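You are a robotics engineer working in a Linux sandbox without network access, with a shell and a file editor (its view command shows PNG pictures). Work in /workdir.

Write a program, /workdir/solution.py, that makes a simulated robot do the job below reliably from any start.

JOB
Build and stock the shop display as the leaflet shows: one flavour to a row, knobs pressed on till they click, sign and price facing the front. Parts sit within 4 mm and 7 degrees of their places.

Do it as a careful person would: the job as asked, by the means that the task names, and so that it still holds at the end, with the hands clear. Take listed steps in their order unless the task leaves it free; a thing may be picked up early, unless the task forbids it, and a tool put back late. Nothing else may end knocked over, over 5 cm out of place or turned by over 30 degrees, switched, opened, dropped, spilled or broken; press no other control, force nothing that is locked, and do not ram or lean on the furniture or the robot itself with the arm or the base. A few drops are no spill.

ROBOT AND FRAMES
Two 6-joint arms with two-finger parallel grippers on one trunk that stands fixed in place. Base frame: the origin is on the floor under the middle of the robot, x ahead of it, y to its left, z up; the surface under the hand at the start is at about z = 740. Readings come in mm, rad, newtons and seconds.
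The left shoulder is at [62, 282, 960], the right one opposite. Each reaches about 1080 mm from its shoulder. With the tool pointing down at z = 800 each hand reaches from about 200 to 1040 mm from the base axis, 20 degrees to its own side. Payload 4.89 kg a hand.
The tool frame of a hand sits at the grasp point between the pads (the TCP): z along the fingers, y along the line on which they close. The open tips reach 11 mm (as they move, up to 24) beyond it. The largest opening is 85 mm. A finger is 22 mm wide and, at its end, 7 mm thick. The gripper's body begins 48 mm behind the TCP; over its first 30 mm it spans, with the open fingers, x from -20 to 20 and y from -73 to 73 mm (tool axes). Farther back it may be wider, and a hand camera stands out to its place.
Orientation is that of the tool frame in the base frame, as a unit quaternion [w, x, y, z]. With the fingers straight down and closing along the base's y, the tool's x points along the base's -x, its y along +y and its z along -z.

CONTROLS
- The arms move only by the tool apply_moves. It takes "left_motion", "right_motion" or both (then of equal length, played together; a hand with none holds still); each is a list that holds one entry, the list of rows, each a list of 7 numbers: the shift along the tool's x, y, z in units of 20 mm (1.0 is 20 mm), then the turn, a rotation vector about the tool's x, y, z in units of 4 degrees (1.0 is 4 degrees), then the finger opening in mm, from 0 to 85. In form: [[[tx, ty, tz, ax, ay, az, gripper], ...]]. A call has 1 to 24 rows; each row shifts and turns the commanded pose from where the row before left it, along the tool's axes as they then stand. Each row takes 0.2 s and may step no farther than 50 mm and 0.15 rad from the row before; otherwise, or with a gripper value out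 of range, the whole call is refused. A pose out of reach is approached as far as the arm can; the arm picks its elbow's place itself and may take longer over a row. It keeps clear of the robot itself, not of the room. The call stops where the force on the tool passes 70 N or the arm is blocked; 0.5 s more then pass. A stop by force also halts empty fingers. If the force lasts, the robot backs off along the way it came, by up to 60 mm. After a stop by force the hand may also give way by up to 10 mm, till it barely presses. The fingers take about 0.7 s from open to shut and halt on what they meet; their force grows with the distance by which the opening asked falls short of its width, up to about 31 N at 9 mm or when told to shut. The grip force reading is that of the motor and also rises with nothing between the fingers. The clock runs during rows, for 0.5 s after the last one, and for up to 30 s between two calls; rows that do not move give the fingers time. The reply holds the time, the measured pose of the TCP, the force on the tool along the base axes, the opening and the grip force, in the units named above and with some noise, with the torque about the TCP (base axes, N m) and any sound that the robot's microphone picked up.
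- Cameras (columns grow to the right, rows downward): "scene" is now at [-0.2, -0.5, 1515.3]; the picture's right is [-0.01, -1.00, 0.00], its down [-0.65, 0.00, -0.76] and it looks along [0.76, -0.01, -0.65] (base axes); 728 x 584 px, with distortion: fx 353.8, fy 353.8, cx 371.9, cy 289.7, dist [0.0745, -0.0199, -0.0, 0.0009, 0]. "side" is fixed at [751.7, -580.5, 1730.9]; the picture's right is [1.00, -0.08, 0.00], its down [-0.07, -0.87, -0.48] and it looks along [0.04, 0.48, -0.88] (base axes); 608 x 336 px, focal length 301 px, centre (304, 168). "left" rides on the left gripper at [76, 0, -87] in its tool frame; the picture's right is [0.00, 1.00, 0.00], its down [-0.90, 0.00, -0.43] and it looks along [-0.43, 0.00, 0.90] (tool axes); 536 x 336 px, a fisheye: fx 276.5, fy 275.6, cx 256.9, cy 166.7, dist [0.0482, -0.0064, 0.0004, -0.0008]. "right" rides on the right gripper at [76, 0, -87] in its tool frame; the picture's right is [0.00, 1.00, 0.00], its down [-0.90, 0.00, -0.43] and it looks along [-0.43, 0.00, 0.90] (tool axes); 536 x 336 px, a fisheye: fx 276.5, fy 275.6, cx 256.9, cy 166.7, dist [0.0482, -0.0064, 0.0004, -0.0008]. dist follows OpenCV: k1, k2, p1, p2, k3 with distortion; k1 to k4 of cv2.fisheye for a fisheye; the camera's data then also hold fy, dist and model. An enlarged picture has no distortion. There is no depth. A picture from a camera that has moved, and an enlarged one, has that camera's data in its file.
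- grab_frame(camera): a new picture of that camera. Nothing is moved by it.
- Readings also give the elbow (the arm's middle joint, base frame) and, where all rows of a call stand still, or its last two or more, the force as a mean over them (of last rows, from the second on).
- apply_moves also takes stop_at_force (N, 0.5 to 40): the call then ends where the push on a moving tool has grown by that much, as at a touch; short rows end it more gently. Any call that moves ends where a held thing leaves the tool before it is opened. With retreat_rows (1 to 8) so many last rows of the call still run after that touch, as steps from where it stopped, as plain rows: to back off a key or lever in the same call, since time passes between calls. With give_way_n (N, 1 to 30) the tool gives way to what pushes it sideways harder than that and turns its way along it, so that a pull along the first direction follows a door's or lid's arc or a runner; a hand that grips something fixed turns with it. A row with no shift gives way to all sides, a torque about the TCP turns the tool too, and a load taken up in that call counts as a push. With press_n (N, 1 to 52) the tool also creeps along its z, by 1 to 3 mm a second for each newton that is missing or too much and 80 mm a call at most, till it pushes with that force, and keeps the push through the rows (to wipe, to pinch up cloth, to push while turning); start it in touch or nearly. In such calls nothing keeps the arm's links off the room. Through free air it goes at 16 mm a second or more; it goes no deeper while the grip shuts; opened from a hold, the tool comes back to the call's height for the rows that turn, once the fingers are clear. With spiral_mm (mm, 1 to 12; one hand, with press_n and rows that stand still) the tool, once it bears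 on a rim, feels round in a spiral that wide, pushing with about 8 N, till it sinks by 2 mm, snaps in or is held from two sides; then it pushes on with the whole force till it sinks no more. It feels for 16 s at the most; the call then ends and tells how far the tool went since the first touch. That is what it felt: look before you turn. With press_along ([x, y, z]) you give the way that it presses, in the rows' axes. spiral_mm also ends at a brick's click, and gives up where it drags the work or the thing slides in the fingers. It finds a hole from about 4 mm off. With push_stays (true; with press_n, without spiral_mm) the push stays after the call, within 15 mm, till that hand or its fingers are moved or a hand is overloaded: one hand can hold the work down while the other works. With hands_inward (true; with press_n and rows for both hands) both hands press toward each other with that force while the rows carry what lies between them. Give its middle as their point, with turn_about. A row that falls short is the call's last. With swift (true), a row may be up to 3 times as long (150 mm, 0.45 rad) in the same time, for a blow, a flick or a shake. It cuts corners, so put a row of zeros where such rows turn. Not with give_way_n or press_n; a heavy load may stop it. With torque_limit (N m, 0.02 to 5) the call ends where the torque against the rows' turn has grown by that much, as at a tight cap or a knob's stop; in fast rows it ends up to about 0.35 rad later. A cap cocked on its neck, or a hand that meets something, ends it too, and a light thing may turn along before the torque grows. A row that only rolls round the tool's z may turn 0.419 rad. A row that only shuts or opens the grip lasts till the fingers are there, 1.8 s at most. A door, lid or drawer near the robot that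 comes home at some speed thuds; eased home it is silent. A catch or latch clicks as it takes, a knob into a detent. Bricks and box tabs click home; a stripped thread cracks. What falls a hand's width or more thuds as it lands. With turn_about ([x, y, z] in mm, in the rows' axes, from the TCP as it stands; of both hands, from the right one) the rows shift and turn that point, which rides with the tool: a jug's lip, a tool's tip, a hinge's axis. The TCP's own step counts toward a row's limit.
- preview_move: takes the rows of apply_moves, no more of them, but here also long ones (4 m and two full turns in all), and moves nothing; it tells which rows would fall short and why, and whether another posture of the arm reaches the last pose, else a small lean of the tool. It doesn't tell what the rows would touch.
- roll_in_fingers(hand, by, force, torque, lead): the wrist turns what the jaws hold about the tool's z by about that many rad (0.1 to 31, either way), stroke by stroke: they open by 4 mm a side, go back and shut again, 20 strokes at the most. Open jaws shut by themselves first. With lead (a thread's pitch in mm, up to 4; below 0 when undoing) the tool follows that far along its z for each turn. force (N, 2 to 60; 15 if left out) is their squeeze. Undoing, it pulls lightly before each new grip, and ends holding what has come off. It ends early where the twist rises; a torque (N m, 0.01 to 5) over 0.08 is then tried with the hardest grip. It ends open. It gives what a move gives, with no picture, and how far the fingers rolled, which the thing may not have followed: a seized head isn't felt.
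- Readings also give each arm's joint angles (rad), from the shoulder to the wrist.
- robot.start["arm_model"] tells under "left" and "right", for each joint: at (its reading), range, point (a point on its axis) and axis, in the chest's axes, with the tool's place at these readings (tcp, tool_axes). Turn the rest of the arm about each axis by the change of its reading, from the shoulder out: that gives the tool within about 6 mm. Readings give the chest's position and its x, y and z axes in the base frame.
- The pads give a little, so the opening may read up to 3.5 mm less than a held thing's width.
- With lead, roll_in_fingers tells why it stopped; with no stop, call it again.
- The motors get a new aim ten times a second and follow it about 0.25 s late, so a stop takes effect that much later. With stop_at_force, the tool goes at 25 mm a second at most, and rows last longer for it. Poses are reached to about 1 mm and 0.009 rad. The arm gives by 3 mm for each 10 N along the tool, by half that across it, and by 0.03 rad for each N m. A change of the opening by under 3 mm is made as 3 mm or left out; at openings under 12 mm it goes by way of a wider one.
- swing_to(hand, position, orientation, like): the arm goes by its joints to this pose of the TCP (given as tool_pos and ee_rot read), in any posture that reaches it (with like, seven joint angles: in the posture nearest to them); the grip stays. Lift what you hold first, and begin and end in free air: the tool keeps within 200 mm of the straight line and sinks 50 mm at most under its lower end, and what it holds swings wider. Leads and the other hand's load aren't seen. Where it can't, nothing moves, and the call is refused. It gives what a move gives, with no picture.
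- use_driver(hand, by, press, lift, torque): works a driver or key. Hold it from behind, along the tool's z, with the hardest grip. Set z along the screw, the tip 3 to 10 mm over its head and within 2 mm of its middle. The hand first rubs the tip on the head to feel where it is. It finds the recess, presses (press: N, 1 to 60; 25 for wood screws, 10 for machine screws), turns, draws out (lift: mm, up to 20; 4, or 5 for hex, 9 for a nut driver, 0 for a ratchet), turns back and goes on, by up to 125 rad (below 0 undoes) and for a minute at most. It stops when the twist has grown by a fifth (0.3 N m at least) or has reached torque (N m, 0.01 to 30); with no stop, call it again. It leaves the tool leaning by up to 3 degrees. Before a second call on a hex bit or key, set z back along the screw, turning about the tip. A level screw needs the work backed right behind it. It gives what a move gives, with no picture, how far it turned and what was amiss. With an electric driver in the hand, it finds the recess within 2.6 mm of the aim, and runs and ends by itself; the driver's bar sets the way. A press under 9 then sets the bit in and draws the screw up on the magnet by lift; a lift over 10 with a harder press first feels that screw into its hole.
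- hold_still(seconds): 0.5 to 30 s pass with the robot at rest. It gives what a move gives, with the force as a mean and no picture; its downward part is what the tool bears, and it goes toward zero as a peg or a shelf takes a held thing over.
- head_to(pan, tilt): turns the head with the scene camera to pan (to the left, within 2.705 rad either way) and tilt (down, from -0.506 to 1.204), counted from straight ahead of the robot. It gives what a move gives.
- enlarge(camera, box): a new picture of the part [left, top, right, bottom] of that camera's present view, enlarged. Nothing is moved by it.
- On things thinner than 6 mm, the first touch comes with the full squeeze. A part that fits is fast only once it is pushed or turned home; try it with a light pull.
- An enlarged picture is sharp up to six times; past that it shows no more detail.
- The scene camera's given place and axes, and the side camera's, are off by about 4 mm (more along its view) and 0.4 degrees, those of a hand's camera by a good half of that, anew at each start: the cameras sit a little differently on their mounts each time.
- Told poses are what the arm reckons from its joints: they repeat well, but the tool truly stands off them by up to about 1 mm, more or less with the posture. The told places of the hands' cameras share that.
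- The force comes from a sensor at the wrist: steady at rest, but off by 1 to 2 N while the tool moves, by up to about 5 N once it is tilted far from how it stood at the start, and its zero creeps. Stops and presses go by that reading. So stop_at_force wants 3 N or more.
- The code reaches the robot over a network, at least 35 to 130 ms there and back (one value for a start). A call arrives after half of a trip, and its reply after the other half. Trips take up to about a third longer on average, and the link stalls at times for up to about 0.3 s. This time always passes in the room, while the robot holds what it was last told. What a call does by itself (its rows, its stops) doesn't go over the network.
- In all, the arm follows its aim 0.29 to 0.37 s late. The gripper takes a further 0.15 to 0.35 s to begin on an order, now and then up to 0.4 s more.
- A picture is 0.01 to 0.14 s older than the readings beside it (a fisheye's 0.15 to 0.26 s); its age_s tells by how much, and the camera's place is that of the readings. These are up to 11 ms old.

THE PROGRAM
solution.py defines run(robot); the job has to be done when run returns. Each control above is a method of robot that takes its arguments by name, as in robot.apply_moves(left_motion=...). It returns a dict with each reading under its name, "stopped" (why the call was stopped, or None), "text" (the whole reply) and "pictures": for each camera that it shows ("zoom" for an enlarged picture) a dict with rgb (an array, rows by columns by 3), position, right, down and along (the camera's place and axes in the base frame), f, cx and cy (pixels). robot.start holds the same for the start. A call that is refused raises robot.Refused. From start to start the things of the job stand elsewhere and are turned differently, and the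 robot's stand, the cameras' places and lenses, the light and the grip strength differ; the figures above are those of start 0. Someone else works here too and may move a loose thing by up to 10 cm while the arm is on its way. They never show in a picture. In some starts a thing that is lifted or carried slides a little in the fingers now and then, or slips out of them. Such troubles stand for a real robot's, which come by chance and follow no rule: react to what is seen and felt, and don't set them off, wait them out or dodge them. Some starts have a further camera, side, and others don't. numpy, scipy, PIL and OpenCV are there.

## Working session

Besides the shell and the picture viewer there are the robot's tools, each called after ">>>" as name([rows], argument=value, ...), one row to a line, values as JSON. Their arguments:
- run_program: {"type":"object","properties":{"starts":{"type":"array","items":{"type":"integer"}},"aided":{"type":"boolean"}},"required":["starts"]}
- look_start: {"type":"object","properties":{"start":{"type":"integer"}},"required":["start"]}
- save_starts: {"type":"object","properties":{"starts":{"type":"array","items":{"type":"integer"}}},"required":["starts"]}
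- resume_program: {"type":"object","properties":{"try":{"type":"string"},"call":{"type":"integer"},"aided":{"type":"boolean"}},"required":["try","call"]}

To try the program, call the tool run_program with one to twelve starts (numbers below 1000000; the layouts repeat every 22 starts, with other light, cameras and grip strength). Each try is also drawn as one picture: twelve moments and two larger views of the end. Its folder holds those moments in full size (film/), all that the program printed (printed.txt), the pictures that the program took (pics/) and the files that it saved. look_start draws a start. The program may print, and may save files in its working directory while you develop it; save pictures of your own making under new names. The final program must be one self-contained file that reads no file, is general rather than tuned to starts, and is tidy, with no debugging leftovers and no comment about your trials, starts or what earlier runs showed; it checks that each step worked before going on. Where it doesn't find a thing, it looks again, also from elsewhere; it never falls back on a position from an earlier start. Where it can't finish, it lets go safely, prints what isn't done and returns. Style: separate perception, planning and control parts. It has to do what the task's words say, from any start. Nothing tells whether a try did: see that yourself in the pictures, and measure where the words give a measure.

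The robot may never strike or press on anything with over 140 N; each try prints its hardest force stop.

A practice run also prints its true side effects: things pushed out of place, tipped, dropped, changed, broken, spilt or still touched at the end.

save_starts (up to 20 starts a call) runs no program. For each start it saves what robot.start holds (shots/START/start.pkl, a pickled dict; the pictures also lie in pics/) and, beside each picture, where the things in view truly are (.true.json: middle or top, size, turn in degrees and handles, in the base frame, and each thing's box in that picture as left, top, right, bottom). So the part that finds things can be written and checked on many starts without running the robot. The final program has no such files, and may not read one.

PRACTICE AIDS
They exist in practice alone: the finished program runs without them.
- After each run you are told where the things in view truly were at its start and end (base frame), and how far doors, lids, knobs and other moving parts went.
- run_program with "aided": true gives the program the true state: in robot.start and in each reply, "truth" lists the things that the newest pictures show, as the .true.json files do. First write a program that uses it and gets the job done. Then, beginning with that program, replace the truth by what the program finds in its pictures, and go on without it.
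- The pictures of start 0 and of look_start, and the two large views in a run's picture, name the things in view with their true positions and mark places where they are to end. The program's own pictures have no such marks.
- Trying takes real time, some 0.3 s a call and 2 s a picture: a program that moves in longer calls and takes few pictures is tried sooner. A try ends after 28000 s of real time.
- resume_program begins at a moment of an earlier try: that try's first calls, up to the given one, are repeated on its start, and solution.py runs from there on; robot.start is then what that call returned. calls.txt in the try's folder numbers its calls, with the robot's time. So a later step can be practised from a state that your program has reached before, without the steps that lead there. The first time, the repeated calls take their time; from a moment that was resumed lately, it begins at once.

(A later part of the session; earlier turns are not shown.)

```bash
cd /workdir && cat src/a_geometry.py src/b_kit.py
```

```text
"""Build and stock the shop display shown on the leaflet.

The file has five parts: geometry, models of the kit and the robot, perception,
planning and control.  Lengths are in mm and angles in rad; poses are 4 x 4 matrices.
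"""
import itertools
from dataclasses import dataclass, replace
from functools import cached_property, lru_cache

import cv2
import numpy as np
from scipy.spatial.transform import Rotation

# ======================================================================================
# Geometry
# ======================================================================================

DEG = np.pi / 180
EX, EY, EZ = np.eye(3)


def make_pose(position=(0, 0, 0), rotation=None):
    pose = np.eye(4)
    pose[:3, 3] = position
    if rotation is not None:
        pose[:3, :3] = rotation
    return pose


def shift(x=0.0, y=0.0, z=0.0):
    return make_pose((x, y, z))


def turn(rotvec, about=(0, 0, 0)):
    rotation = Rotation.from_rotvec(rotvec).as_matrix()
    return make_pose(about - rotation @ about, rotation)


def small_motion(steps):
    """Poses from rows of a shift and a rotation vector."""
    poses = np.tile(np.eye(4), steps.shape[:-1] + (1, 1))
    poses[..., :3, 3], poses[..., :3, :3] = steps[..., :3], Rotation.from_rotvec(steps[..., 3:]).as_matrix()
    return poses


def flat_pose(x, y, z, yaw):
    return shift(x, y, z) @ turn(EZ * yaw)


def raised(poses, height):
    return shift(z=height) @ poses


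def inverse(pose):
    return np.linalg.inv(pose)


def transform(pose, points):
    """Points moved by one pose, or by each pose of a stack."""
    points = np.asarray(points, float)
    offset = pose[..., None, :3, 3] if pose.ndim > 2 else pose[:3, 3]
    return points @ np.swapaxes(pose[..., :3, :3], -1, -2) + offset


def rotvec_of(pose):
    return Rotation.from_matrix(pose[..., :3, :3]).as_rotvec()


def yaw_of(pose):
    return np.arctan2(pose[..., 1, 0], pose[..., 0, 0])


def wrap(angle, period=2 * np.pi):
    return (angle + period / 2) % period - period / 2


def length(vectors):
    return np.linalg.norm(vectors, axis=-1)


def unit(vectors):
    return vectors / np.maximum(length(vectors)[..., None], 1e-9)


def dot(a, b):
    return np.sum(a * b, axis=-1)


def angle_between(a, b):
    return np.arctan2(length(np.cross(a, b)), dot(a, b))


def swing(a, b):
    """Rotation vector of the shortest turn from direction a to direction b."""
    return unit(np.cross(a, b)) * angle_between(a, b)


def spread(half, step):
    """Evenly spaced values from -half to half, no farther apart than step."""
    count = int(np.ceil(2 * half / step - 1e-6)) + 1
    return np.linspace(-half, half, count) if count > 1 else np.zeros(1)


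def lattice(*axes):
    return np.stack(np.meshgrid(*axes, indexing="ij"), -1).reshape(-1, len(axes))


def ring(count):
    angles = (np.arange(count) + 0.5) * 2 * np.pi / count
    return np.stack([np.cos(angles), np.sin(angles), np.zeros(count)], -1)


def circle(centre, radius):
    """A polygon around a point, seen from above."""
    return centre[:2] + radius * ring(8)[:, :2]


@dataclass(eq=False)
class Solid:
    """A box, or a cylinder along its own z."""
    pose: np.ndarray
    half: np.ndarray
    round: bool = False
    colours: tuple = ()
    fillets: tuple = (0.0, 0.0)

    def moved(self, pose):
        return Solid(pose @ self.pose, self.half, self.round, self.colours, self.fillets)

    def grown(self, margin):
        return Solid(self.pose, self.half + margin, self.round)

    def corners(self):
        if self.round:
            local = np.vstack([ring(12) + EZ, ring(12) - EZ])
        else:
            local = lattice(*[(-1, 1)] * 3)
        return transform(self.pose, local * self.half)

    def lowest(self):
        drops = np.abs(self.pose[2, :3]) * self.half
        return self.pose[2, 3] - drops[2] - (length(drops[:2]) if self.round else drops[:2].sum())

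    def distance(self, points):
        gap = np.abs(transform(inverse(self.pose), points))
        if self.round:
            gap = np.stack([length(gap[:, :2]), gap[:, 2]], -1) - self.half[1:]
        else:
            gap = gap - self.half
        return length(np.maximum(gap, 0)) + np.minimum(gap.max(-1), 0)

    def hides(self, eye, points, grow=0.0):
        """Whether the solid, grown by a margin, lies between the eye and each point."""
        back = inverse(self.pose)
        start = transform(back, eye)
        ray = transform(back, points) - start
        ray = np.where(np.abs(ray) < 1e-9, 1e-9, ray)
        half = self.half + grow
        low, high = (-half - start) / ray, (half - start) / ray
        enter, leave = np.minimum(low, high), np.maximum(low, high)
        if self.round:
            a, b = dot(ray[:, :2], ray[:, :2]), ray[:, :2] @ start[:2]
            square = b * b - a * (start[:2] @ start[:2] - half[0] ** 2)
            root = np.sqrt(np.maximum(square, 0))
            enter[:, 0], leave[:, 0] = (-b - root) / a, (-b + root) / a
        enter, leave = enter.max(-1), leave.min(-1)
        return (enter < leave) & (enter < 1) & (enter > 0)

    def spheres(self, spacing=1.7):
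        """Rows of centre and radius that fill the solid, its corners included."""
        radius = self.half.min()
        step = max(spacing * radius, 6.0)
        centres = lattice(*[spread(half - radius, step) for half in self.half])
        if self.round:
            centres = centres[length(centres[:, :2]) <= self.half[0] - radius + 1e-6]
        corners = self.corners()
        return np.vstack([np.c_[transform(self.pose, centres), np.full(len(centres), radius)],
                          np.c_[corners, np.zeros(len(corners))]])


def box(xs, ys, zs, *colours, fillet=0.0):
    spans = np.array([xs, ys, zs], float)
    return Solid(make_pose(spans.mean(1)), np.abs(spans[:, 1] - spans[:, 0]) / 2, False, colours,
                 (fillet, fillet))


def cylinder(x, y, zs, diameter, *colours, fillets=(0.0, 0.0)):
    half = np.array([diameter, diameter, zs[1] - zs[0]]) / 2
    return Solid(shift(x, y, np.mean(zs)), half, True, colours, fillets)


def bar(start, end, width, depth=None):
    """A cylinder from start to end or, given a depth, a box."""
    start, end = np.asarray(start, float), np.asarray(end, float)
    along = end - start
    pose = make_pose((start + end) / 2) @ turn(swing(EZ, along * np.sign(along[2] or 1)))
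    return Solid(pose, np.array([width, depth or width, length(along)]) / 2, depth is None)


def hidden(solids, eye, points, grow=0.0):
    """Whether any of the solids lies between the eye and each point."""
    result = np.zeros(len(points), bool)
    rays = unit(points - eye)
    for solid in solids:
        middle = solid.pose[:3, 3] - eye
        reach = length(solid.half + grow)
        near = np.flatnonzero((middle @ middle - (rays @ middle) ** 2 < reach ** 2) & ~result)
        if len(near):
            result[near] = solid.hides(eye, points[near], grow)
    return result


def clearance(solids, centres, radii, limit=30.0):
    """Least gap, up to limit, between the solids and each set of spheres in a stack."""
    count, size = centres.shape[:2]
    points, radii = centres.reshape(-1, 3), np.tile(radii, count)
    gaps = np.full(len(points), limit)
    bounds = [(corners.min(0) - 1, corners.max(0) + 1) for corners in (s.corners() for s in solids)]
    top = max((high[2] for _, high in bounds), default=-np.inf)
    low_ones = np.flatnonzero(points[:, 2] - radii < top + limit)
    points, radii = points[low_ones], radii[low_ones]
    x, y, z = points.T
    reach = radii + limit
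    for solid, (low, high) in zip(solids, bounds):
        near = np.flatnonzero((y + reach > low[1]) & (y - reach < high[1]) & (x + reach > low[0])
                              & (x - reach < high[0]) & (z - reach < high[2]))
        if len(near):
            found = solid.distance(points[near]) - radii[near]
            gaps[low_ones[near]] = np.minimum(gaps[low_ones[near]], found)
    return gaps.reshape(count, size).min(1)


# ======================================================================================
# Model of the kit.  Each part has its origin in the middle of its underside,
# x along its length and its front toward -y.
# ======================================================================================

TABLE = 740.0
PEG_X, MIDDLE_ROW, BACK_ROW, BASE_ROW, SLOT_ROW = 118.0, 15.0, 81.0, -51.0, -97.0
POCKET_XS, POCKET_DEPTH = (-68.0, 0.0, 68.0), 8.0
BASE_HEIGHT, SHELF_HEIGHT = 20.0, 12.0
SHORT_HEIGHT, TALL_HEIGHT, PEG_LENGTH, PIN_LENGTH = 26.0, 60.0, 13.0, 23.0


@dataclass(eq=False)
class Kind:
    """Shape and colours of a part.

    It looks the same after a turn by period; 0 means round.  Falls are the turns, in degrees,
    in which it comes to rest when it is knocked over.  Half a turn about one of its flips leaves
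    its outline much the same.  Contents show through a clear wall.  A mark holds points on a dark
    patch, points on a plain one beside it, and the way that they face.
    """
    name: str
    solids: list
    period: float = 0.0
    hollows: tuple = ()
    labels: tuple = ()
    falls: tuple = ()
    flips: tuple = ()
    contents: tuple = ()
    mark: tuple = ()

    @cached_property
    def corners(self):
        return np.vstack([solid.corners() for solid in self.solids])

    @cached_property
    def spheres(self):
        return np.vstack([solid.spheres() for solid in self.solids])

    @cached_property
    def middle(self):
        return (self.corners.min(0) + self.corners.max(0)) / 2

    @cached_property
    def size(self):
        return np.ptp(self.corners, axis=0)

    @cached_property
    def rests(self):
        """The ways in which it can rest on a level, with its middle over the origin; upright first."""
        fallen = [turn(fall * DEG) @ shift(*-self.middle) for fall in self.falls]
        return [np.eye(4)] + [raised(pose, -min(solid.moved(pose).lowest() for solid in self.solids))
                              for pose in fallen]

    def twins(self, pose):
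        """A pose and those that could be mistaken for it."""
        return [pose] + [pose @ turn(axis * np.pi, self.middle) for axis in self.flips]


def pockets(y, top):
    return [cylinder(x, y, (top - POCKET_DEPTH, top), 48.6, "wood") for x in POCKET_XS]


def post(name, height, colour):
    return Kind(name, [cylinder(0, 0, (0, height), 24, colour, fillets=(0.5, 0.5)),
                       cylinder(0, 0, (height, height + PIN_LENGTH), 8, "brown", fillets=(0, 1.5))], falls=(90 * EX,))


def tub(colour, *snack_colours):
    return Kind(colour + " tub",
                [cylinder(0, 0, (42, 52), 52, colour, fillets=(0, 1.5)), cylinder(0, 0, (0, 42), 47)],
                labels=[cylinder(0, 0, (52, 52.1), 43, colour, "white"),
                        cylinder(0, 0, (52, 52.2), 28, "white", "print")],
                falls=(86.6 * EX, 180 * EX),
                contents=(cylinder(0, 0, (0, 42), 45, "white", "black", *snack_colours),))


BASE = Kind("base",
            [box((-135, 135), (-112, 112), (0, BASE_HEIGHT), "wood")]
            + [cylinder(x, y, (BASE_HEIGHT, BASE_HEIGHT + PEG_LENGTH), 8, "brown", fillets=(0, 1.5))
               for x in (-PEG_X, PEG_X) for y in (MIDDLE_ROW, BACK_ROW)], 2 * np.pi,
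            hollows=pockets(BASE_ROW, BASE_HEIGHT)
            + [box((-40.8, 40.8), (SLOT_ROW - 7.8, SLOT_ROW + 7.8),
                   (BASE_HEIGHT - POCKET_DEPTH, BASE_HEIGHT), "wood")])
SHELF = Kind("shelf", [box((-135, 135), (-29, 29), (0, SHELF_HEIGHT), "wood")], np.pi,
             hollows=pockets(0, SHELF_HEIGHT)
             + [cylinder(x, 0, (0, SHELF_HEIGHT), 9.6, "wood") for x in (-PEG_X, PEG_X)])
SHORT_POST = post("short post", SHORT_HEIGHT, "brown")
TALL_POST = post("tall post", TALL_HEIGHT, "green")
KNOB = Kind("knob", [cylinder(0, 0, (0, 20), 22, "orange", fillets=(0.3, 5))],
            falls=(90 * EX, 180 * EX), flips=(EX,), mark=(2.2 * ring(12), 7.5 * ring(12), -EZ))
SIGN = Kind("header sign",
            [box((-130, 130), (-6, 6), (68, 114), "green")]
            + [cylinder(x, 0, (0, 17), 28, "green", fillets=(0.5, 1)) for x in (-PEG_X, PEG_X)]
            + [cylinder(x, 0, (17, 68), 10, "green") for x in (-PEG_X, PEG_X)], 2 * np.pi,
            labels=[box((-130, 130), (-6.1, -6), (68, 114), "white", "print", "brown", "black")],
            falls=(94 * EX, -94 * EX), flips=(EZ,))
PRICE = Kind("price block", [box((-40, 40), (-7, 7), (0, 32), "blue")], 2 * np.pi,
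             labels=[box((-40, 40), (-7.1, -7), (0, 32), "white", "red", "brown", "wood", "black")],
             falls=(90 * EX, -90 * EX, 90 * EY, -90 * EY, 180 * EX), flips=(EX, EY, EZ),
             mark=(lattice(spread(27, 2), [-7], range(15, 28, 2)), lattice(spread(27, 2), [-7], range(4, 11, 2)), -EY))
TUBS = YELLOW_TUB, RED_TUB, BROWN_TUB = tub("yellow", "print", "wood"), tub("red", "brown", "wood", "orange"), tub("brown")
LEAFLET = Kind("leaflet",
               [box((-212, 212), (0, 3), (0, 304), "white", "wood", "print").moved(shift(y=-95) @ turn(EX * -30.5 * DEG)),
                box((-212, 212), (-3, 0), (0, 262)).moved(shift(y=97) @ turn(EX * 8 * DEG))], 2 * np.pi)

KIT = {BASE: 1, SHELF: 2, LEAFLET: 1, SIGN: 1, YELLOW_TUB: 3, RED_TUB: 3, BROWN_TUB: 3, PRICE: 1,
       TALL_POST: 2, SHORT_POST: 2, KNOB: 2}


@dataclass(eq=False)
class Thing:
    """A part, and whether it is known for sure which way up and round it is."""
    kind: Kind
    pose: np.ndarray
    sure: bool = True

    @property
    def upright(self):
        return self.pose[2, 2] > 0.8

    def solids(self):
        return [solid.moved(self.pose) for solid in self.kind.solids]

    def middle(self):
        return transform(self.pose, self.kind.middle)


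def solids_of(things):
    return [solid for thing in things for solid in thing.solids()]


@dataclass(eq=False)
class Place:
    """Where a part belongs, in the base's frame, how deep it goes in and what carries it."""
    name: str
    kind: Kind
    pose: np.ndarray
    depth: float
    supports: tuple = ()
    thing: Thing = None
    clicked: bool = False


def leaflet_steps():
    """The places in the display, grouped by the leaflet's steps from the second on."""
    sides = (("left", -PEG_X), ("right", PEG_X))
    middle, top = BASE_HEIGHT + SHORT_HEIGHT, BASE_HEIGHT + TALL_HEIGHT
    stub = PIN_LENGTH - SHELF_HEIGHT

    def posts(kind, y):
        return [Place(f"{side} {kind.name}", kind, shift(x, y, BASE_HEIGHT), PEG_LENGTH) for side, x in sides]

    def row(kind, y, level, *supports):
        return [Place(f"{side} {kind.name}", kind, shift(x, y, level - POCKET_DEPTH), POCKET_DEPTH, supports)
                for side, x in zip(("left", "middle", "right"), POCKET_XS)][::-1]

    tall, short = posts(TALL_POST, BACK_ROW), posts(SHORT_POST, MIDDLE_ROW)
    middle_shelf = Place("middle shelf", SHELF, shift(0, MIDDLE_ROW, middle), PIN_LENGTH, tuple(short))
    top_shelf = Place("top shelf", SHELF, shift(0, BACK_ROW, top), PIN_LENGTH, tuple(tall))
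    knobs = [Place(f"{side} knob", KNOB, shift(x, MIDDLE_ROW, middle + SHELF_HEIGHT), stub, (under,))
             for (side, x), under in zip(sides, short)]
    return [tall + short,
            [middle_shelf, top_shelf],
            knobs,
            row(YELLOW_TUB, BACK_ROW, top + SHELF_HEIGHT, top_shelf),
            row(RED_TUB, MIDDLE_ROW, middle + SHELF_HEIGHT, middle_shelf),
            row(BROWN_TUB, BASE_ROW, BASE_HEIGHT),
            [Place("price block", PRICE, shift(0, SLOT_ROW, BASE_HEIGHT - POCKET_DEPTH), POCKET_DEPTH),
             Place("header sign", SIGN, shift(0, BACK_ROW, top + SHELF_HEIGHT), stub, tuple(tall))]]


def equivalents(kind, pose, count=36):
    """The poses in which a kind looks the same as in the given one."""
    angles = np.arange(0, 2 * np.pi - 1e-6, kind.period or 2 * np.pi / count)
    return pose @ resting(np.c_[np.zeros((len(angles), 2)), angles], shift(z=-TABLE))


def resting(spots, rest):
    """Poses on the table from rows of x, y and yaw, for a thing that rests in the given way."""
    poses = np.tile(np.eye(4), (len(spots), 1, 1))
    poses[:, :2, 3], poses[:, 2, 3] = spots[:, :2], TABLE
    poses[:, 0, 0] = poses[:, 1, 1] = np.cos(spots[:, 2])
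    poses[:, 1, 0] = np.sin(spots[:, 2])
    poses[:, 0, 1] = -poses[:, 1, 0]
    return poses @ rest


def misfit(kind, pose, goal):
    """How far a part is from a pose: its middle in mm, and its turn in rad."""
    error = inverse(goal) @ pose
    turned = angle_between(error[:3, 2], EZ)
    if kind.period:
        turned = np.hypot(turned, wrap(yaw_of(error), kind.period))
    return length(transform(error, kind.middle) - kind.middle), turned
```

```bash
cd /workdir && cat src/c_robot.py
```

```text
# ======================================================================================
# Model of the robot
# ======================================================================================

UPPER_ARM, FOREARM, WRIST_LINK, TOOL_LINK, SIDE_OFFSET = 425.0, 392.0, 100.0, 241.9, 134.0
FULL_OPENING = 85.0
PAD_HALF_WIDTH = 11.0
CAMERA_IN_TOOL = make_pose((76.3, 0, -86.5), np.array([[0, -0.9026, -0.4305], [1, 0, 0],
                                                       [0, -0.4305, 0.9026]]))


def tool_poses(coordinates):
    """Poses from rows of x, y, z, yaw, roll and tilt.

    With all angles zero the fingers point down and close along y.  Tilt leans them about
    the line on which they close, away from the hand's camera.
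    """
    coordinates = np.asarray(coordinates, float)
    rows = coordinates.reshape(-1, 6)
    poses = np.tile(np.eye(4), (len(rows), 1, 1))
    poses[:, :3, 3] = rows[:, :3]
    angles = np.c_[rows[:, 3:5], np.pi - rows[:, 5]]
    poses[:, :3, :3] = Rotation.from_euler("ZXY", angles).as_matrix()
    return poses.reshape(coordinates.shape[:-1] + (4, 4))


def tip_reach(opening):
    """How far the finger tips stand beyond the tool point."""
    return 24.7 - 0.97 * (57 - np.sqrt(57 ** 2 - (opening / 2 - 5) ** 2))


def finger_solids(opening):
    tip, face = tip_reach(opening), opening / 2
    solids = []
    for side in (-1, 1):
        knuckle = (0, side * (face + 26), tip - 50)
        elbow = (0, side * (58 + 0.08 * opening), -63 - 0.25 * opening)
        solids += [box((-11, 11), (side * face, side * (face + 7.5)), (tip - 37.5, tip)),
                   box((-8, 8), (side * (face + 7.5), side * (face + 14)), (tip - 40, tip - 6)),
                   bar((0, side * (face + 8), tip - 38), (0, side * 14, -80), 34, 12),
                   bar((0, side * (face + 10), tip - 43), (0, side * (face + 33), tip - 51), 28, 12),
                   bar(knuckle, elbow, 28, 13)]
    return solids


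HAND_SOLIDS = [box((-20, 20), (-26, 26), (-75, -48)),
               box((-20, 20), (-43, 43), (-102, -66)),
               box((-55, -30), (-17, 17), (-120, -83)),
               bar((36, 0, -121), (72, 0, -104), 11),
               box((-13, 13), (-17, 17), (-13, 13)).moved(shift(82, 0, -100) @ turn(EY * -25 * DEG)),
               cylinder(0, 0, (-297, -100), 78)]
CAMERA_GUARD = bar((22, 0, -72), (76, 0, -96), 30)  # fills the hollow between palm and camera


class Kinematics:
    """Closed-form postures and the outline of one six-joint arm."""

    def __init__(self, name, start):
        self.name = name
        self.inward = 1 if name == "right" else -1
        self.shoulder = np.add(start["chest position"], start["arm_model"][name]["point"][0])

    def solve(self, poses):
        """The joints' centres and a few joint angles for a stack of tool poses."""
        along = poses[:, :3, 2]
        wrist = poses[:, :3, 3] - TOOL_LINK * along
        offset = wrist - self.shoulder
        distance = np.maximum(length(offset[:, :2]), SIDE_OFFSET + 1)
        heading = np.arctan2(offset[:, 1], offset[:, 0]) - self.inward * np.arcsin(SIDE_OFFSET / distance)
        ahead = np.stack([np.cos(heading), np.sin(heading), 0 * heading], -1)
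        across = self.inward * np.cross(EZ, ahead)
        pitch = np.arctan2(dot(along, ahead), -along[:, 2])
        link = np.cos(pitch)[:, None] * ahead + np.sin(pitch)[:, None] * EZ
        forearm_end = wrist - WRIST_LINK * link - SIDE_OFFSET * across
        out, up = dot(forearm_end - self.shoulder, ahead), forearm_end[:, 2] - self.shoulder[2]
        stretch = np.hypot(out, up)
        cosine = (stretch ** 2 - UPPER_ARM ** 2 - FOREARM ** 2) / (2 * UPPER_ARM * FOREARM)
        bend = np.arccos(np.clip(cosine, -1, 1))
        lean = np.arctan2(out, up) - np.arctan2(FOREARM * np.sin(bend), UPPER_ARM + FOREARM * np.cos(bend))
        elbow = self.shoulder + UPPER_ARM * (np.sin(lean)[:, None] * ahead + np.cos(lean)[:, None] * EZ)
        return dict(heading=heading, across=across, link=link, wrist=wrist, elbow=elbow,
                    forearm_end=forearm_end, stretch=stretch, splay=np.arcsin(dot(along, across)),
                    roll=np.arctan2(dot(poses[:, :3, 1], link), -dot(poses[:, :3, 0], link)))

    def slack(self, poses):
        """How many mm of reach are to spare; negative where a pose is out of reach."""
        joints = self.solve(poses)
        usable = (np.abs(joints["roll"]) < 166 * DEG) & (np.abs(joints["splay"]) < 62 * DEG)
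        spare = np.minimum(UPPER_ARM + FOREARM - 9 - joints["stretch"], joints["stretch"] - 300)
        return np.where(usable, spare, -100.0)

    def coordinates(self, pose):
        """The row for tool_poses, with the yaw on the branch that the wrist can turn through."""
        yaw, roll, pitch = Rotation.from_matrix(pose[:3, :3]).as_euler("ZXY")
        heading = self.solve(pose[None])["heading"][0]
        return np.r_[pose[:3, 3], heading + wrap(yaw - heading), roll, wrap(np.pi - pitch)]

    def links(self, poses):
        """Start, end and radius of each link behind the hand."""
        joints = self.solve(poses)
        across, elbow, end = joints["across"], joints["elbow"], joints["forearm_end"]
        return [(self.shoulder + 138 * across, elbow + 138 * across, 60),
                (elbow - 50 * across, elbow + 200 * across, 62),
                (elbow, end, 45),
                (end - 55 * across, end + SIDE_OFFSET * across, 42),
                (joints["wrist"] - (WRIST_LINK + 55) * joints["link"], joints["wrist"], 42)]

    def outline(self, pose, opening):
        hand = [solid.moved(pose) for solid in HAND_SOLIDS + finger_solids(opening)]
        return hand + [bar(a[0], b[0], 2 * radius) for a, b, radius in self.links(pose[None])]

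    def link_spheres(self, poses):
        steps = np.linspace(0, 1, 6)[None, :, None]
        links = self.links(poses)[2:]
        centres = [a[:, None] + steps * (b - a)[:, None] for a, b, _ in links]
        return np.concatenate(centres, 1), np.repeat([radius + 4.0 for *_, radius in links], 6)
```

```bash
cd /workdir && cat src/d_perception.py
```

```text
# ======================================================================================
# Perception: colours
# ======================================================================================

# Logs of red over green, of blue over green and of brightness, each relative to the table.
PALETTE = {"table": (0.0, 0.0, -0.1), "white": (0.15, -0.15, 0.2), "print": (0.13, -0.45, 0.1),
           "wood": (0.31, -0.41, -0.05), "yellow": (0.35, -1.15, 0.0), "orange": (0.71, -0.85, -0.15),
           "red": (1.02, -0.23, -0.35), "brown": (0.48, -0.38, -0.7), "green": (0.11, -0.51, -0.88),
           "blue": (-0.15, 0.37, -0.55), "black": (0.16, -0.12, -0.9)}
SHADED = {"white": "table", "orange": "brown", "red": "brown", "brown": "black", "green": "black", "blue": "black"}
COLOUR_SPREAD = np.array([0.06, 0.1, 0.35], np.float32)


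def colour_features(rgb):
    red, green, blue = np.moveaxis(cv2.GaussianBlur(rgb.astype(np.float32), (0, 0), 0.7) + 8, -1, 0)
    return np.log(np.stack([red / green, blue / green, red + green + blue], -1))


def table_tone(features, least_share=0.08):
    """The table's colour in a picture, or None where too little of it shows."""
    red, blue, brightness = np.moveaxis(features[::3, ::3], -1, 0)
    bluish = (red < -0.07) & (blue > -0.03) & (blue < 0.3) & (brightness > 5.2)
    return np.median(features[::3, ::3][bluish], 0) if bluish.mean() > least_share else None


class View:
    """A picture without distortion, with the camera's pose and the solids in the way."""

    def __init__(self, camera, rgb, pose, focal, centre):
        self.camera, self.rgb, self.pose = camera, rgb, pose
        self.focal, self.centre = focal, np.asarray(centre, float)
        self.blockers = []
        self.features = colour_features(rgb)
        self.tone = table_tone(self.features)

    @property
    def eye(self):
        return self.pose[:3, 3]

    @cached_property
    def chances(self):
        """For each colour of the palette, how likely each pixel is to have it."""
        relative = (self.features - self.tone) / COLOUR_SPREAD
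        fits = {}
        for name, colour in PALETTE.items():
            gap = relative - np.float32(colour) / COLOUR_SPREAD
            fits[name] = (1 + np.einsum("ijk,ijk->ij", gap, gap) / 4) ** -4
        total = sum(fits.values())
        return {name: fit / total for name, fit in fits.items()}

    @cached_property
    def smooth(self):
        return cv2.GaussianBlur(self.rgb.astype(np.float32), (0, 0), 0.8)

    def chance(self, colours, leniency=0.0):
        """How likely each pixel is to have one of the colours or, leniently, their shaded look."""
        shades = {SHADED.get(colour, colour) for colour in colours} - set(colours) if leniency else ()
        return (sum(self.chances[colour] for colour in colours)
                + leniency * sum(self.chances[shade] for shade in shades))

    def project(self, points):
        local = (points - self.eye) @ self.pose[:3, :3]
        return local[..., :2] * self.focal / np.maximum(local[..., 2:], 1.0) + self.centre

    def rays(self, pixels):
        return np.c_[(pixels - self.centre) / self.focal, np.ones(len(pixels))] @ self.pose[:3, :3].T

    def on_level(self, pixels, height):
        rays = self.rays(pixels)
        return self.eye + rays * (height - self.eye[2]) / np.minimum(rays[:, 2:], -0.05)

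    def shows(self, pixels, margin=0):
        height, width = self.rgb.shape[:2]
        return np.all((pixels >= margin) & (pixels < np.array([width, height]) - 1 - margin), -1)

    def hull(self, *point_sets):
        """Mask of the pixels inside the outline of any of the sets of points."""
        mask = np.zeros(self.rgb.shape[:2], np.uint8)
        for points in point_sets:
            if ((points - self.eye) @ self.pose[:3, 2]).min() > 5:
                cv2.fillConvexPoly(mask, cv2.convexHull(np.round(self.project(points)).astype(np.int32)), 1)
        return mask > 0

    def outline(self, solids, grow=0.0):
        return self.hull(*[solid.grown(grow).corners() for solid in solids])

    def accounted_for(self, thing):
        """Mask of the pixels where a thing is expected and its colours show."""
        kind = thing.kind
        mask = self.outline(thing.solids(), 2.5)
        if mask.any() and not kind.contents:
            colours = {colour for solid in (kind.solids[0], *kind.labels) for colour in solid.colours}
            mask &= (self.chance(colours, 0.5) > 0.25) | self.outline(thing.solids()[1:] * (kind is not LEAFLET), 1.5)
        return mask


def stitch(views):
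    """One view from several enlargements of the same camera's present view."""
    focal = min(view.focal for view in views)
    spans = [(np.array([[0, 0], view.rgb.shape[1::-1]]) - view.centre) * focal / view.focal for view in views]
    low, high = np.min(spans, (0, 1)), np.max(spans, (0, 1))
    size = tuple(int(side) for side in high - low)
    canvas = np.zeros(size[::-1] + (3,), np.uint8)
    for view in views:
        scale = focal / view.focal
        warp = np.c_[np.eye(2) * scale, -low - view.centre * scale]
        cv2.warpAffine(view.rgb, warp, size, canvas, cv2.INTER_LINEAR, cv2.BORDER_TRANSPARENT)
    return View(views[0].camera, canvas, views[0].pose, focal, -low)


def find_table(view):
    """Corners of the table top, from the largest patch of its colour."""
    mask = (view.chances["table"] > 0.6) & ~view.outline(view.blockers, 15)
    mask = cv2.morphologyEx(mask.astype(np.uint8), cv2.MORPH_OPEN, np.ones((5, 5), np.uint8))
    contour = max(cv2.findContours(mask, cv2.RETR_EXTERNAL, cv2.CHAIN_APPROX_NONE)[0], key=cv2.contourArea)
    points = view.on_level(contour[:, 0], TABLE)[:, :2]
    return cv2.boxPoints(cv2.minAreaRect(points.astype(np.float32))).astype(float)


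def inside_by(polygon, points):
    """How far each point lies inside a convex polygon."""
    sides = unit(np.roll(polygon, -1, 0) - polygon)
    normals = np.c_[-sides[:, 1], sides[:, 0]]
    normals *= np.sign(dot(normals, polygon.mean(0) - polygon))[:, None]
    return (points[..., :2] @ normals.T - dot(normals, polygon)).min(-1)


# ======================================================================================
# Perception: finding parts by their colours
# ======================================================================================

def surface_samples(solid, count, random):
    """Points spread over a solid's faces, a little in from their edges, and their normals."""
    half = solid.half
    inner = np.maximum(half - 1.5 - max(solid.fillets) / 2, 0.5 * half)
    areas = np.array([half[1] * half[2], half[0] * half[2], half[0] * half[1]])
    axes = random.choice(3, count, p=areas / areas.sum())
    normals = np.eye(3)[axes] * random.choice((-1, 1), (count, 1))
    points = random.uniform(-1, 1, (count, 3))
    if solid.round:
        outward = unit(random.normal(size=(count, 3)) * (1, 1, 0))
        points[:, :2] = outward[:, :2] * np.sqrt(random.uniform(size=(count, 1)))
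        normals = np.where(axes[:, None] < 2, outward, normals)
        points[axes < 2, :2] = 0
    else:
        points *= 1 - np.abs(normals)
    points = np.where(np.abs(normals) == 1, 0, points) * inner + normals * half
    return transform(solid.pose, points), normals @ solid.pose[:3, :3].T


def palettes_of(kind):
    return sorted({solid.colours for solid in (*kind.solids, *kind.labels, *kind.contents) if solid.colours})


@lru_cache(maxsize=None)
def pattern_of(kind, upright):
    """Points on a kind's surface with their normals, and the palette to expect at each."""
    random = np.random.default_rng(0)
    coloured = [solid for solid in (*kind.solids, *(() if upright else kind.contents)) if solid.colours]
    shares = np.array([np.sqrt(solid.half @ np.roll(solid.half, 1)) for solid in coloured])
    palettes, rows = palettes_of(kind), []
    for solid, share in zip(coloured, shares / shares.sum()):
        points, normals = surface_samples(solid, int(500 * share), random)
        layers = np.full(len(points), palettes.index(solid.colours))
        for label in kind.labels:
            layers[label.distance(points) < 0.05] = palettes.index(label.colours)
        neighbours = coloured if solid in kind.contents else kind.solids
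        exposed = [other.distance(points) > 0.5 for other in neighbours if other is not solid]
        sunk = points - normals * (1 - np.abs(normals[:, 2:])) * min(2.0, 0.25 * solid.half.min())
        rows.append(np.c_[sunk, normals, layers][np.all(exposed + [layers >= 0], 0)])
    rows = random.permutation(np.vstack(rows))
    return rows[:, :3], rows[:, 3:6], rows[:, 6].astype(int)


@dataclass
class Match:
    """A pose, how well the colours bear it out (-1 to 1), and the share of the thing in view."""
    pose: np.ndarray
    score: float
    share: float

    @property
    def good(self):
        return self.share > 0.4 and self.score > max(0.25, 0.42 * self.share)


class Matcher:
    """Rates poses of one kind by the colours in a view, but for covered pixels and places behind screens."""

    def __init__(self, view, kind, covered, screens=()):
        self.view, self.kind, self.screens = view, kind, screens
        unknown = covered | (view.rgb.max(-1) == 0)
        votes = [np.where(unknown, 0, 2 * view.chance(colours, 0.35) - 1) for colours in palettes_of(kind)]
        self.votes = np.pad(np.array(votes, np.float32), ((0, 0), (1, 1), (1, 1)))
        self.main_colour = (view.chance(kind.solids[0].colours) > 0.6) & ~unknown

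    def rate(self, poses, count=None):
        """For each pose: votes for it less those against, votes cast, and votes possible."""
        points, normals, layers = (part[:count] for part in pattern_of(self.kind, poses[0, 2, 2] > 0.8))
        points, normals = transform(poses, points), normals @ np.swapaxes(poses[:, :3, :3], 1, 2)
        weights = np.maximum(dot(normals, unit(self.view.eye - points)) - 0.1, 0)
        limits = np.array(self.votes.shape[:0:-1]) - 1
        pixels = np.clip(self.view.project(points) + 1.5, 0, limits).astype(int)
        votes = self.votes[layers, pixels[..., 1], pixels[..., 0]]
        return dot(weights, votes), dot(weights, votes != 0), weights.sum(1) + 1e-6

    def promising(self, points, radius):
        """Whether enough of the kind's main colour shows around each point."""
        sums = cv2.integral(self.main_colour.astype(np.uint8))
        scale = self.view.focal / length(points - self.view.eye)
        pixels, limits = self.view.project(points), self.main_colour.shape[::-1]
        (left, top), (right, bottom) = (np.clip(pixels + side * radius * scale[:, None], 0, limits).astype(int).T
                                        for side in (-1, 1))
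        found = sums[bottom, right] + sums[top, left] - sums[top, right] - sums[bottom, left]
        return found / scale ** 2 > 0.5 * np.prod(np.sort(self.kind.solids[0].half)[::2])

    def best_of(self, spots, rest, keep):
        """The best few rows of x, y and yaw, sifted with more and more of the pattern."""
        for count in (16, 60, None):
            scores = np.concatenate([self.rate(resting(part, rest), count)[0]
                                     for part in np.array_split(spots, len(spots) // 20000 + 1)])
            order = np.argsort(-scores)[:max(len(spots) // 12, 150) if count else keep]
            spots = spots[order]
        return spots

    def polish(self, spot, rest, step, yaw_step):
        for scale in (1, 1, 0.5, 0.5, 0.25, 0.25):
            offsets = lattice((-step, 0, step), (-step, 0, step), np.unique((-yaw_step, 0, yaw_step)))
            spots = spot + offsets * scale
            scores = self.rate(resting(spots, rest))[0]
            spot = spots[scores > scores.max() - 0.3].mean(0)
        return spot

    def search(self, region, rest=np.eye(4)):
        """The best match with its middle inside a convex region."""
        size = np.ptp(transform(rest, self.kind.corners), axis=0)
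        period = self.kind.period if rest[2, 2] ** 2 > 0.9 else 2 * np.pi
        step = np.clip(np.sqrt(size[0] * size[1]) / 9, 4, 16)
        yaw_step = min(1.6 * step / size[:2].max(), 0.3) if period else 0
        xs, ys = (np.arange(low, high, step) for low, high in zip(region.min(0), region.max(0)))
        places = lattice(xs, ys)
        middles = np.c_[places, np.full(len(places), TABLE + transform(rest, self.kind.middle)[2])]
        worthwhile = self.promising(middles, 0.6 * size.max()) | bool(self.kind.contents and rest[2, 2] < -0.5)
        places = places[(inside_by(region, places) > 0) & worthwhile & ~hidden(self.screens, self.view.eye, middles, 8.0)]
        if not len(places):
            return Match(None, -1.0, 0.0)
        yaws = np.arange(0, period, yaw_step) if period else np.zeros(1)
        spots = np.c_[np.repeat(places, len(yaws), 0), np.tile(yaws, len(places))]
        spots = self.best_of(spots, rest, 5)
        if period > np.pi:
            spots = np.vstack([spots, spots + (0, 0, np.pi)])
        poses = resting(np.array([self.polish(spot, rest, step / 2, yaw_step / 2) for spot in spots]), rest)
        return self.judge(poses[np.argmax(self.rate(poses)[0])])

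    def near(self, pose):
        """The best match within a few mm of a pose."""
        spot = np.r_[pose[:2, 3], 0.0]
        rest = shift(-spot[0], -spot[1], -TABLE) @ pose
        spot = self.polish(spot, rest, 3.0, 4 / self.kind.size.max() if self.kind.period else 0.0)
        return self.judge(resting(spot[None], rest)[0])

    def judge(self, pose):
        net, cast, possible = np.ravel(self.rate(pose[None]))
        return Match(pose, net / possible, cast / possible)


def mark_shows(views, kind, pose):
    """Up to 1 where the views show a kind's dark mark where a pose has it, down to -1 where they don't."""
    total = 0.0
    for view in views if kind.mark else ():
        dark, plain = (transform(pose, points) for points in kind.mark[:2])
        facing = dot(pose[:3, :3] @ kind.mark[2], unit(view.eye - dark.mean(0)))
        darker, plainer = (sample(view.smooth, view.project(points)[None])[..., 1].mean() + 4 for points in (dark, plain))
        total += np.clip(4 * facing - 1, 0, 1) * np.clip(10 * np.log(plainer / darker) - 1, -1, 1)
    return total / len(views)


def appearance(matchers, pose):
    """How well the colours in several views bear out a pose, from -1 to 1; one half where nothing of it shows."""
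    matches = [matcher.judge(pose) for matcher in matchers]
    return (sum(match.score for match in matches) + 0.1) / (sum(match.share for match in matches) + 0.2)


def tumble(matchers, pose):
    """The pose near a given one, at any height and tilt, that the colours in several views bear out best."""
    random, middle = np.random.default_rng(0), matchers[0].kind.middle
    doubt = np.r_[np.full(3, 7.0), np.full(3, min(0.3, 22 / matchers[0].kind.size.max()))]
    for scale in (1, 0.8, 0.6, 0.4, 0.25):
        steps = random.normal(size=(300, 6)) * doubt * scale
        frame = make_pose(transform(pose, middle))
        poses = frame @ small_motion(np.vstack([np.zeros(6), steps])) @ inverse(frame) @ pose
        rates = np.array([matcher.rate(poses, 150) for matcher in matchers])
        best = np.argsort(-(rates[:, 0] / rates[:, 2]).sum(0)[1:])[:15]
        pose = frame @ small_motion(steps[best].mean(0)) @ inverse(frame) @ pose
    return pose


# ======================================================================================
# Perception: exact poses from edges
# ======================================================================================

SWELL_DOUBT = 0.6  # pixels by which blur may make all outlines look larger or smaller


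def edge_rows(solid, step):
    """Points along a solid's edges, each edge being a tube as thick as its fillet.

    A row holds the point on the tube's axis, the tangent, the normals of the two faces
    that meet there, the tube's radius and the widths of the two faces.
    """
    half, rows = solid.half, []

    def add(points, tangents, first, second, radius, widths=(1e3, 1e3)):
        rows.append(np.column_stack((*np.broadcast_arrays(points, tangents, first, second),
                                     np.tile((radius, *widths), (len(points), 1)))))

    if solid.round:
        outward = ring(max(12, int(2 * np.pi * half[0] / step)))
        for end, fillet in zip((-EZ, EZ), solid.fillets):
            add(outward * (half[0] - fillet) + end * (half[2] - fillet), np.cross(EZ, outward),
                outward, end, fillet)
        axis = spread(half[2] - max(solid.fillets) - 1, step)[:, None] * EZ
        for tangent in (EZ, -EZ):
            add(axis, tangent, 0.0, 0.0, half[0])
    else:
        fillet = solid.fillets[0]
        for axis in range(3):
            tangent, across, up = np.roll(np.eye(3), -axis, 0)
            along = spread(half[axis] - 1.5, step)[:, None] * tangent
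            for first, second in itertools.product((across, -across), (up, -up)):
                add(along + (first + second) * (half - fillet), tangent, first, second, fillet,
                    (2 * half @ up, 2 * half @ across))
    rows = np.vstack(rows)
    rows[:, 3:12] = (rows[:, 3:12].reshape(-1, 3) @ solid.pose[:3, :3].T).reshape(-1, 9)
    rows[:, :3] = transform(solid.pose, rows[:, :3])
    return rows


@lru_cache(maxsize=None)
def edges_of(kind):
    """Edge rows of a kind: for each solid, and for the rim of each hollow."""
    step = np.clip(kind.size.max() / 40, 0.8, 4)
    flush = tuple(label.colours[0] for label in kind.labels if label.half[0] == kind.solids[0].half[0])
    groups = [(edge_rows(solid, step), solid.colours + flush * (solid is kind.solids[0]), False)
              for solid in kind.solids]
    for hollow in kind.hollows:
        rows = edge_rows(hollow, step)
        on_top = np.maximum(rows[:, 8], rows[:, 11]) > 0.9
        groups.append((rows[on_top], hollow.colours, True))
    return groups


def visible_edges(rows, rim, eye):
    """Edge points seen from the eye, their normals across the line of sight, and which are outlines."""
    points, tangents, first, second = rows[:, :12].reshape(-1, 4, 3).transpose(1, 0, 2)
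    toward = unit(eye - points)
    normals = unit(np.cross(tangents, toward))
    mantle = length(first) < 0.5
    facing = np.stack([dot(first, toward), dot(second, toward)])
    if rim:
        sides = np.where(first[:, 2:] > 0.9, second, first)
        return points, -normals * np.sign(dot(normals, sides))[:, None], toward[:, 2] > 0.2, np.zeros_like(mantle)
    crease = facing.min(0) > 0.1
    outline = mantle | (facing.prod(0) < 0)
    lit = np.where((facing[0] > facing[1])[:, None], first, second)
    normals *= np.where(mantle | (dot(normals, np.where(crease[:, None], lit, first + second)) > 0), 1, -1)[:, None]
    sine = np.where(mantle, rows[:, 12] / length(np.cross(eye - points, tangents)), 0)[:, None]
    normals = normals * np.sqrt(1 - np.minimum(sine, 1) ** 2) + np.cross(normals, tangents) * sine
    bulge = np.where(crease[:, None], unit(first + second), normals)
    end_on = (np.abs(dot(tangents, toward)) > 0.985) | (sine[:, 0] > 0.8)
    apparent = facing * rows[:, 13:].T
    sliver = np.any((apparent > 0.7) & (apparent < 3.5), 0)  # its two edges could be mistaken for each other
    usable = (outline | (crease & (rows[:, 12] < 1.2))) & ~end_on & ~sliver
    return points + bulge * rows[:, 12:13], normals, usable, outline


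def sample(image, pixels):
    return cv2.remap(image, pixels.astype(np.float32), None, cv2.INTER_LINEAR, borderMode=cv2.BORDER_REPLICATE)


def seek_edges(view, points, normals, outline, colours, rim, reach):
    """How far along its normal each edge point is seen, in mm, the size of a pixel, and a weight."""
    pixels = view.project(points)
    across = view.project(points + 0.1 * normals) - pixels
    sideways = view.project(points + 0.1 * np.cross(normals, unit(points - view.eye))) - pixels
    direction = unit(sideways)[:, ::-1] * (1, -1)
    direction *= np.sign(dot(direction, across))[:, None]
    pixel_size = 0.1 / dot(direction, across)
    step = np.maximum(reach / pixel_size, 2.5) / 16
    steps = np.arange(-17, 18)
    line = pixels[:, None] + (step[:, None] * steps)[..., None] * direction[:, None]
    nudge = (np.maximum(step, 0.8)[:, None] * direction)[:, None]
    change = sample(view.smooth, line + nudge) - sample(view.smooth, line - nudge)
    contrast = np.maximum(-change.sum(-1) / 1.7, 0) if rim else length(change)
    merit = np.sqrt(contrast) * (1 - 0.6 * (steps / 17) ** 2)
    if colours:
        chance, aside = view.chance(colours, 0.6), (2.5 * direction)[:, None]
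        within, beyond = sample(chance, line - aside), sample(chance, line + aside)
        merit *= (0.1 + within) * np.where(outline[:, None], 1 - 0.6 * beyond, 0.3 + 0.7 * beyond)
    peaks = (contrast[:, 1:-1] >= contrast[:, :-2]) & (contrast[:, 1:-1] > contrast[:, 2:])
    merit = merit[:, 1:-1] * peaks
    best, index = merit.argmax(1) + 1, np.arange(len(points))
    before, peak, after = (contrast[index, best + k] for k in (-1, 0, 1))
    between = np.clip(0.5 * (after - before) / np.maximum(2 * peak - before - after, 1e-6), -0.5, 0.5)
    weight = np.clip(merit.max(1) / 2.5 - 0.3, 0, 1)
    return (steps[best] + between) * step * pixel_size, pixel_size, weight


def measure_edges(view, thing, others, reach):
    """Rows of point, normal, offset, pixel size and weight for a thing's edges that are in view."""
    eye, found = transform(inverse(thing.pose), view.eye), []
    for part, (rows, _, rim) in enumerate(edges_of(thing.kind)):
        points, normals, usable, outline = visible_edges(rows, rim, eye)
        siblings = [solid for k, solid in enumerate(thing.kind.solids) if solid.colours and k != part]
        siblings += thing.kind.contents * (part == 0 and not thing.upright)
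        usable &= ~hidden(siblings, eye, points + 1.5 * unit(eye - points), -0.3)
        points, normals = transform(thing.pose, points), normals @ thing.pose[:3, :3].T
        usable &= view.shows(view.project(points), 5)
        found.append(np.c_[points, normals, outline, np.full(len(points), part)][usable])
    found = np.vstack(found)
    probes = found[:, :3] + 1.5 * unit(view.eye - found[:, :3])
    found = found[~(hidden(others, view.eye, probes, 0.3) | hidden(view.blockers, view.eye, probes, 1.0))]
    result = [np.zeros((0, 10))]
    for part, (_, colours, rim) in enumerate(edges_of(thing.kind)):
        rows = found[found[:, 7] == part]
        if len(rows):
            seen = seek_edges(view, rows[:, :3], rows[:, 3:6], rows[:, 6] > 0, colours, rim, reach)
            result.append(np.column_stack((rows[:, :6],) + seen + (rows[:, 7],)))
    return np.vstack(result)


def sensitivity(frame, points, normals):
    """How far each point moves along its normal with a small motion of a frame."""
    points, normals = transform(inverse(frame), points), normals @ frame[:3, :3]
    return np.c_[normals, np.cross(points, normals)]


@dataclass(eq=False)
class Unknown:
    """Things that move as one, and how far they may be off along and about a frame's axes."""
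    things: list
    frame: np.ndarray
    doubt: tuple
    agreement: float = 0.0
    count: int = 0

    @property
    def borne_out(self):
        return self.count >= 20 and self.agreement > 0.45

    def move(self, step):
        motion = self.frame @ small_motion(step) @ inverse(self.frame)
        for thing in self.things:
            thing.pose = motion @ thing.pose
        self.frame = motion @ self.frame


def fit_edges(views, unknowns, things, reach=5.0, cameras=None):
    """Moves the unknowns till their edges lie on those in the views.

    The things are all that may stand in the way.  cameras gives, by name, the doubt in
    the mounting of each camera that is to be fitted as well.
    """
    cameras = cameras or {}
    doubts = np.r_[np.ravel([unknown.doubt for unknown in unknowns] + list(cameras.values())), SWELL_DOUBT]
    columns = {key: slice(6 * k, 6 * k + 6) for k, key in enumerate(list(unknowns) + list(cameras))}
    total = np.zeros(len(doubts))
    for reach in np.maximum(reach * np.array([1, 0.8, 0.55, 0.35, 0.22, 0.15, 0.15]), 0.7):
        blocks = []
        for unknown in unknowns:
            agreeing = []
            for view in views:
                rows = np.vstack([measure_edges(view, thing, opaque_solids(things, thing), reach)
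                                  for thing in unknown.things])
                offsets, pixel_sizes, weights = rows[:, 6:9].T
                slopes = np.zeros((len(rows), len(doubts)))
                slopes[:, columns[unknown]] = sensitivity(unknown.frame, rows[:, :3], rows[:, 3:6])
                if view.camera in cameras:
                    slopes[:, columns[view.camera]] = -sensitivity(view.pose, rows[:, :3], rows[:, 3:6])
                slopes[:, -1] = pixel_sizes
                noise = np.hypot(0.4 * pixel_sizes, 0.12)
                trust = weights / noise ** 2 * min(1.0, 40 / max(weights.sum(), 1))
                blocks.append(np.c_[slopes, offsets, trust, np.maximum(1.5 * noise, 0.2 * reach)])
                agreeing.append((np.abs(offsets) < 3 * noise) & (weights > 0.2))
            agreeing = np.concatenate(agreeing)
            unknown.count, unknown.agreement = len(agreeing), agreeing.sum() / max(len(agreeing), 1)
        step = robust_step(np.vstack(blocks), doubts, total)
        total[:-1] += step[:-1]
        for unknown in unknowns:
            unknown.move(step[columns[unknown]])
        for view in views:
            if view.camera in cameras:
                view.pose = view.pose @ small_motion(step[columns[view.camera]])


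def opaque_solids(things, but):
    return [solid for thing in things if thing is not but for solid in thing.solids() if solid.colours]


def robust_step(rows, doubts, so_far):
    """Least squares step for rows of slopes, offset, trust and scale, with outliers played down."""
    slopes, (offsets, trust, scales) = rows[:, :-3], rows[:, -3:].T
    step = np.zeros(len(doubts))
    for widening in (4, 2, 1, 1):
        weights = trust / (1 + ((offsets - slopes @ step) / (widening * scales)) ** 2)
        step = np.linalg.solve(slopes.T @ (slopes * weights[:, None]) + np.diag(doubts ** -2.0),
                               slopes.T @ (weights * offsets) - so_far / doubts ** 2)
    return step
```

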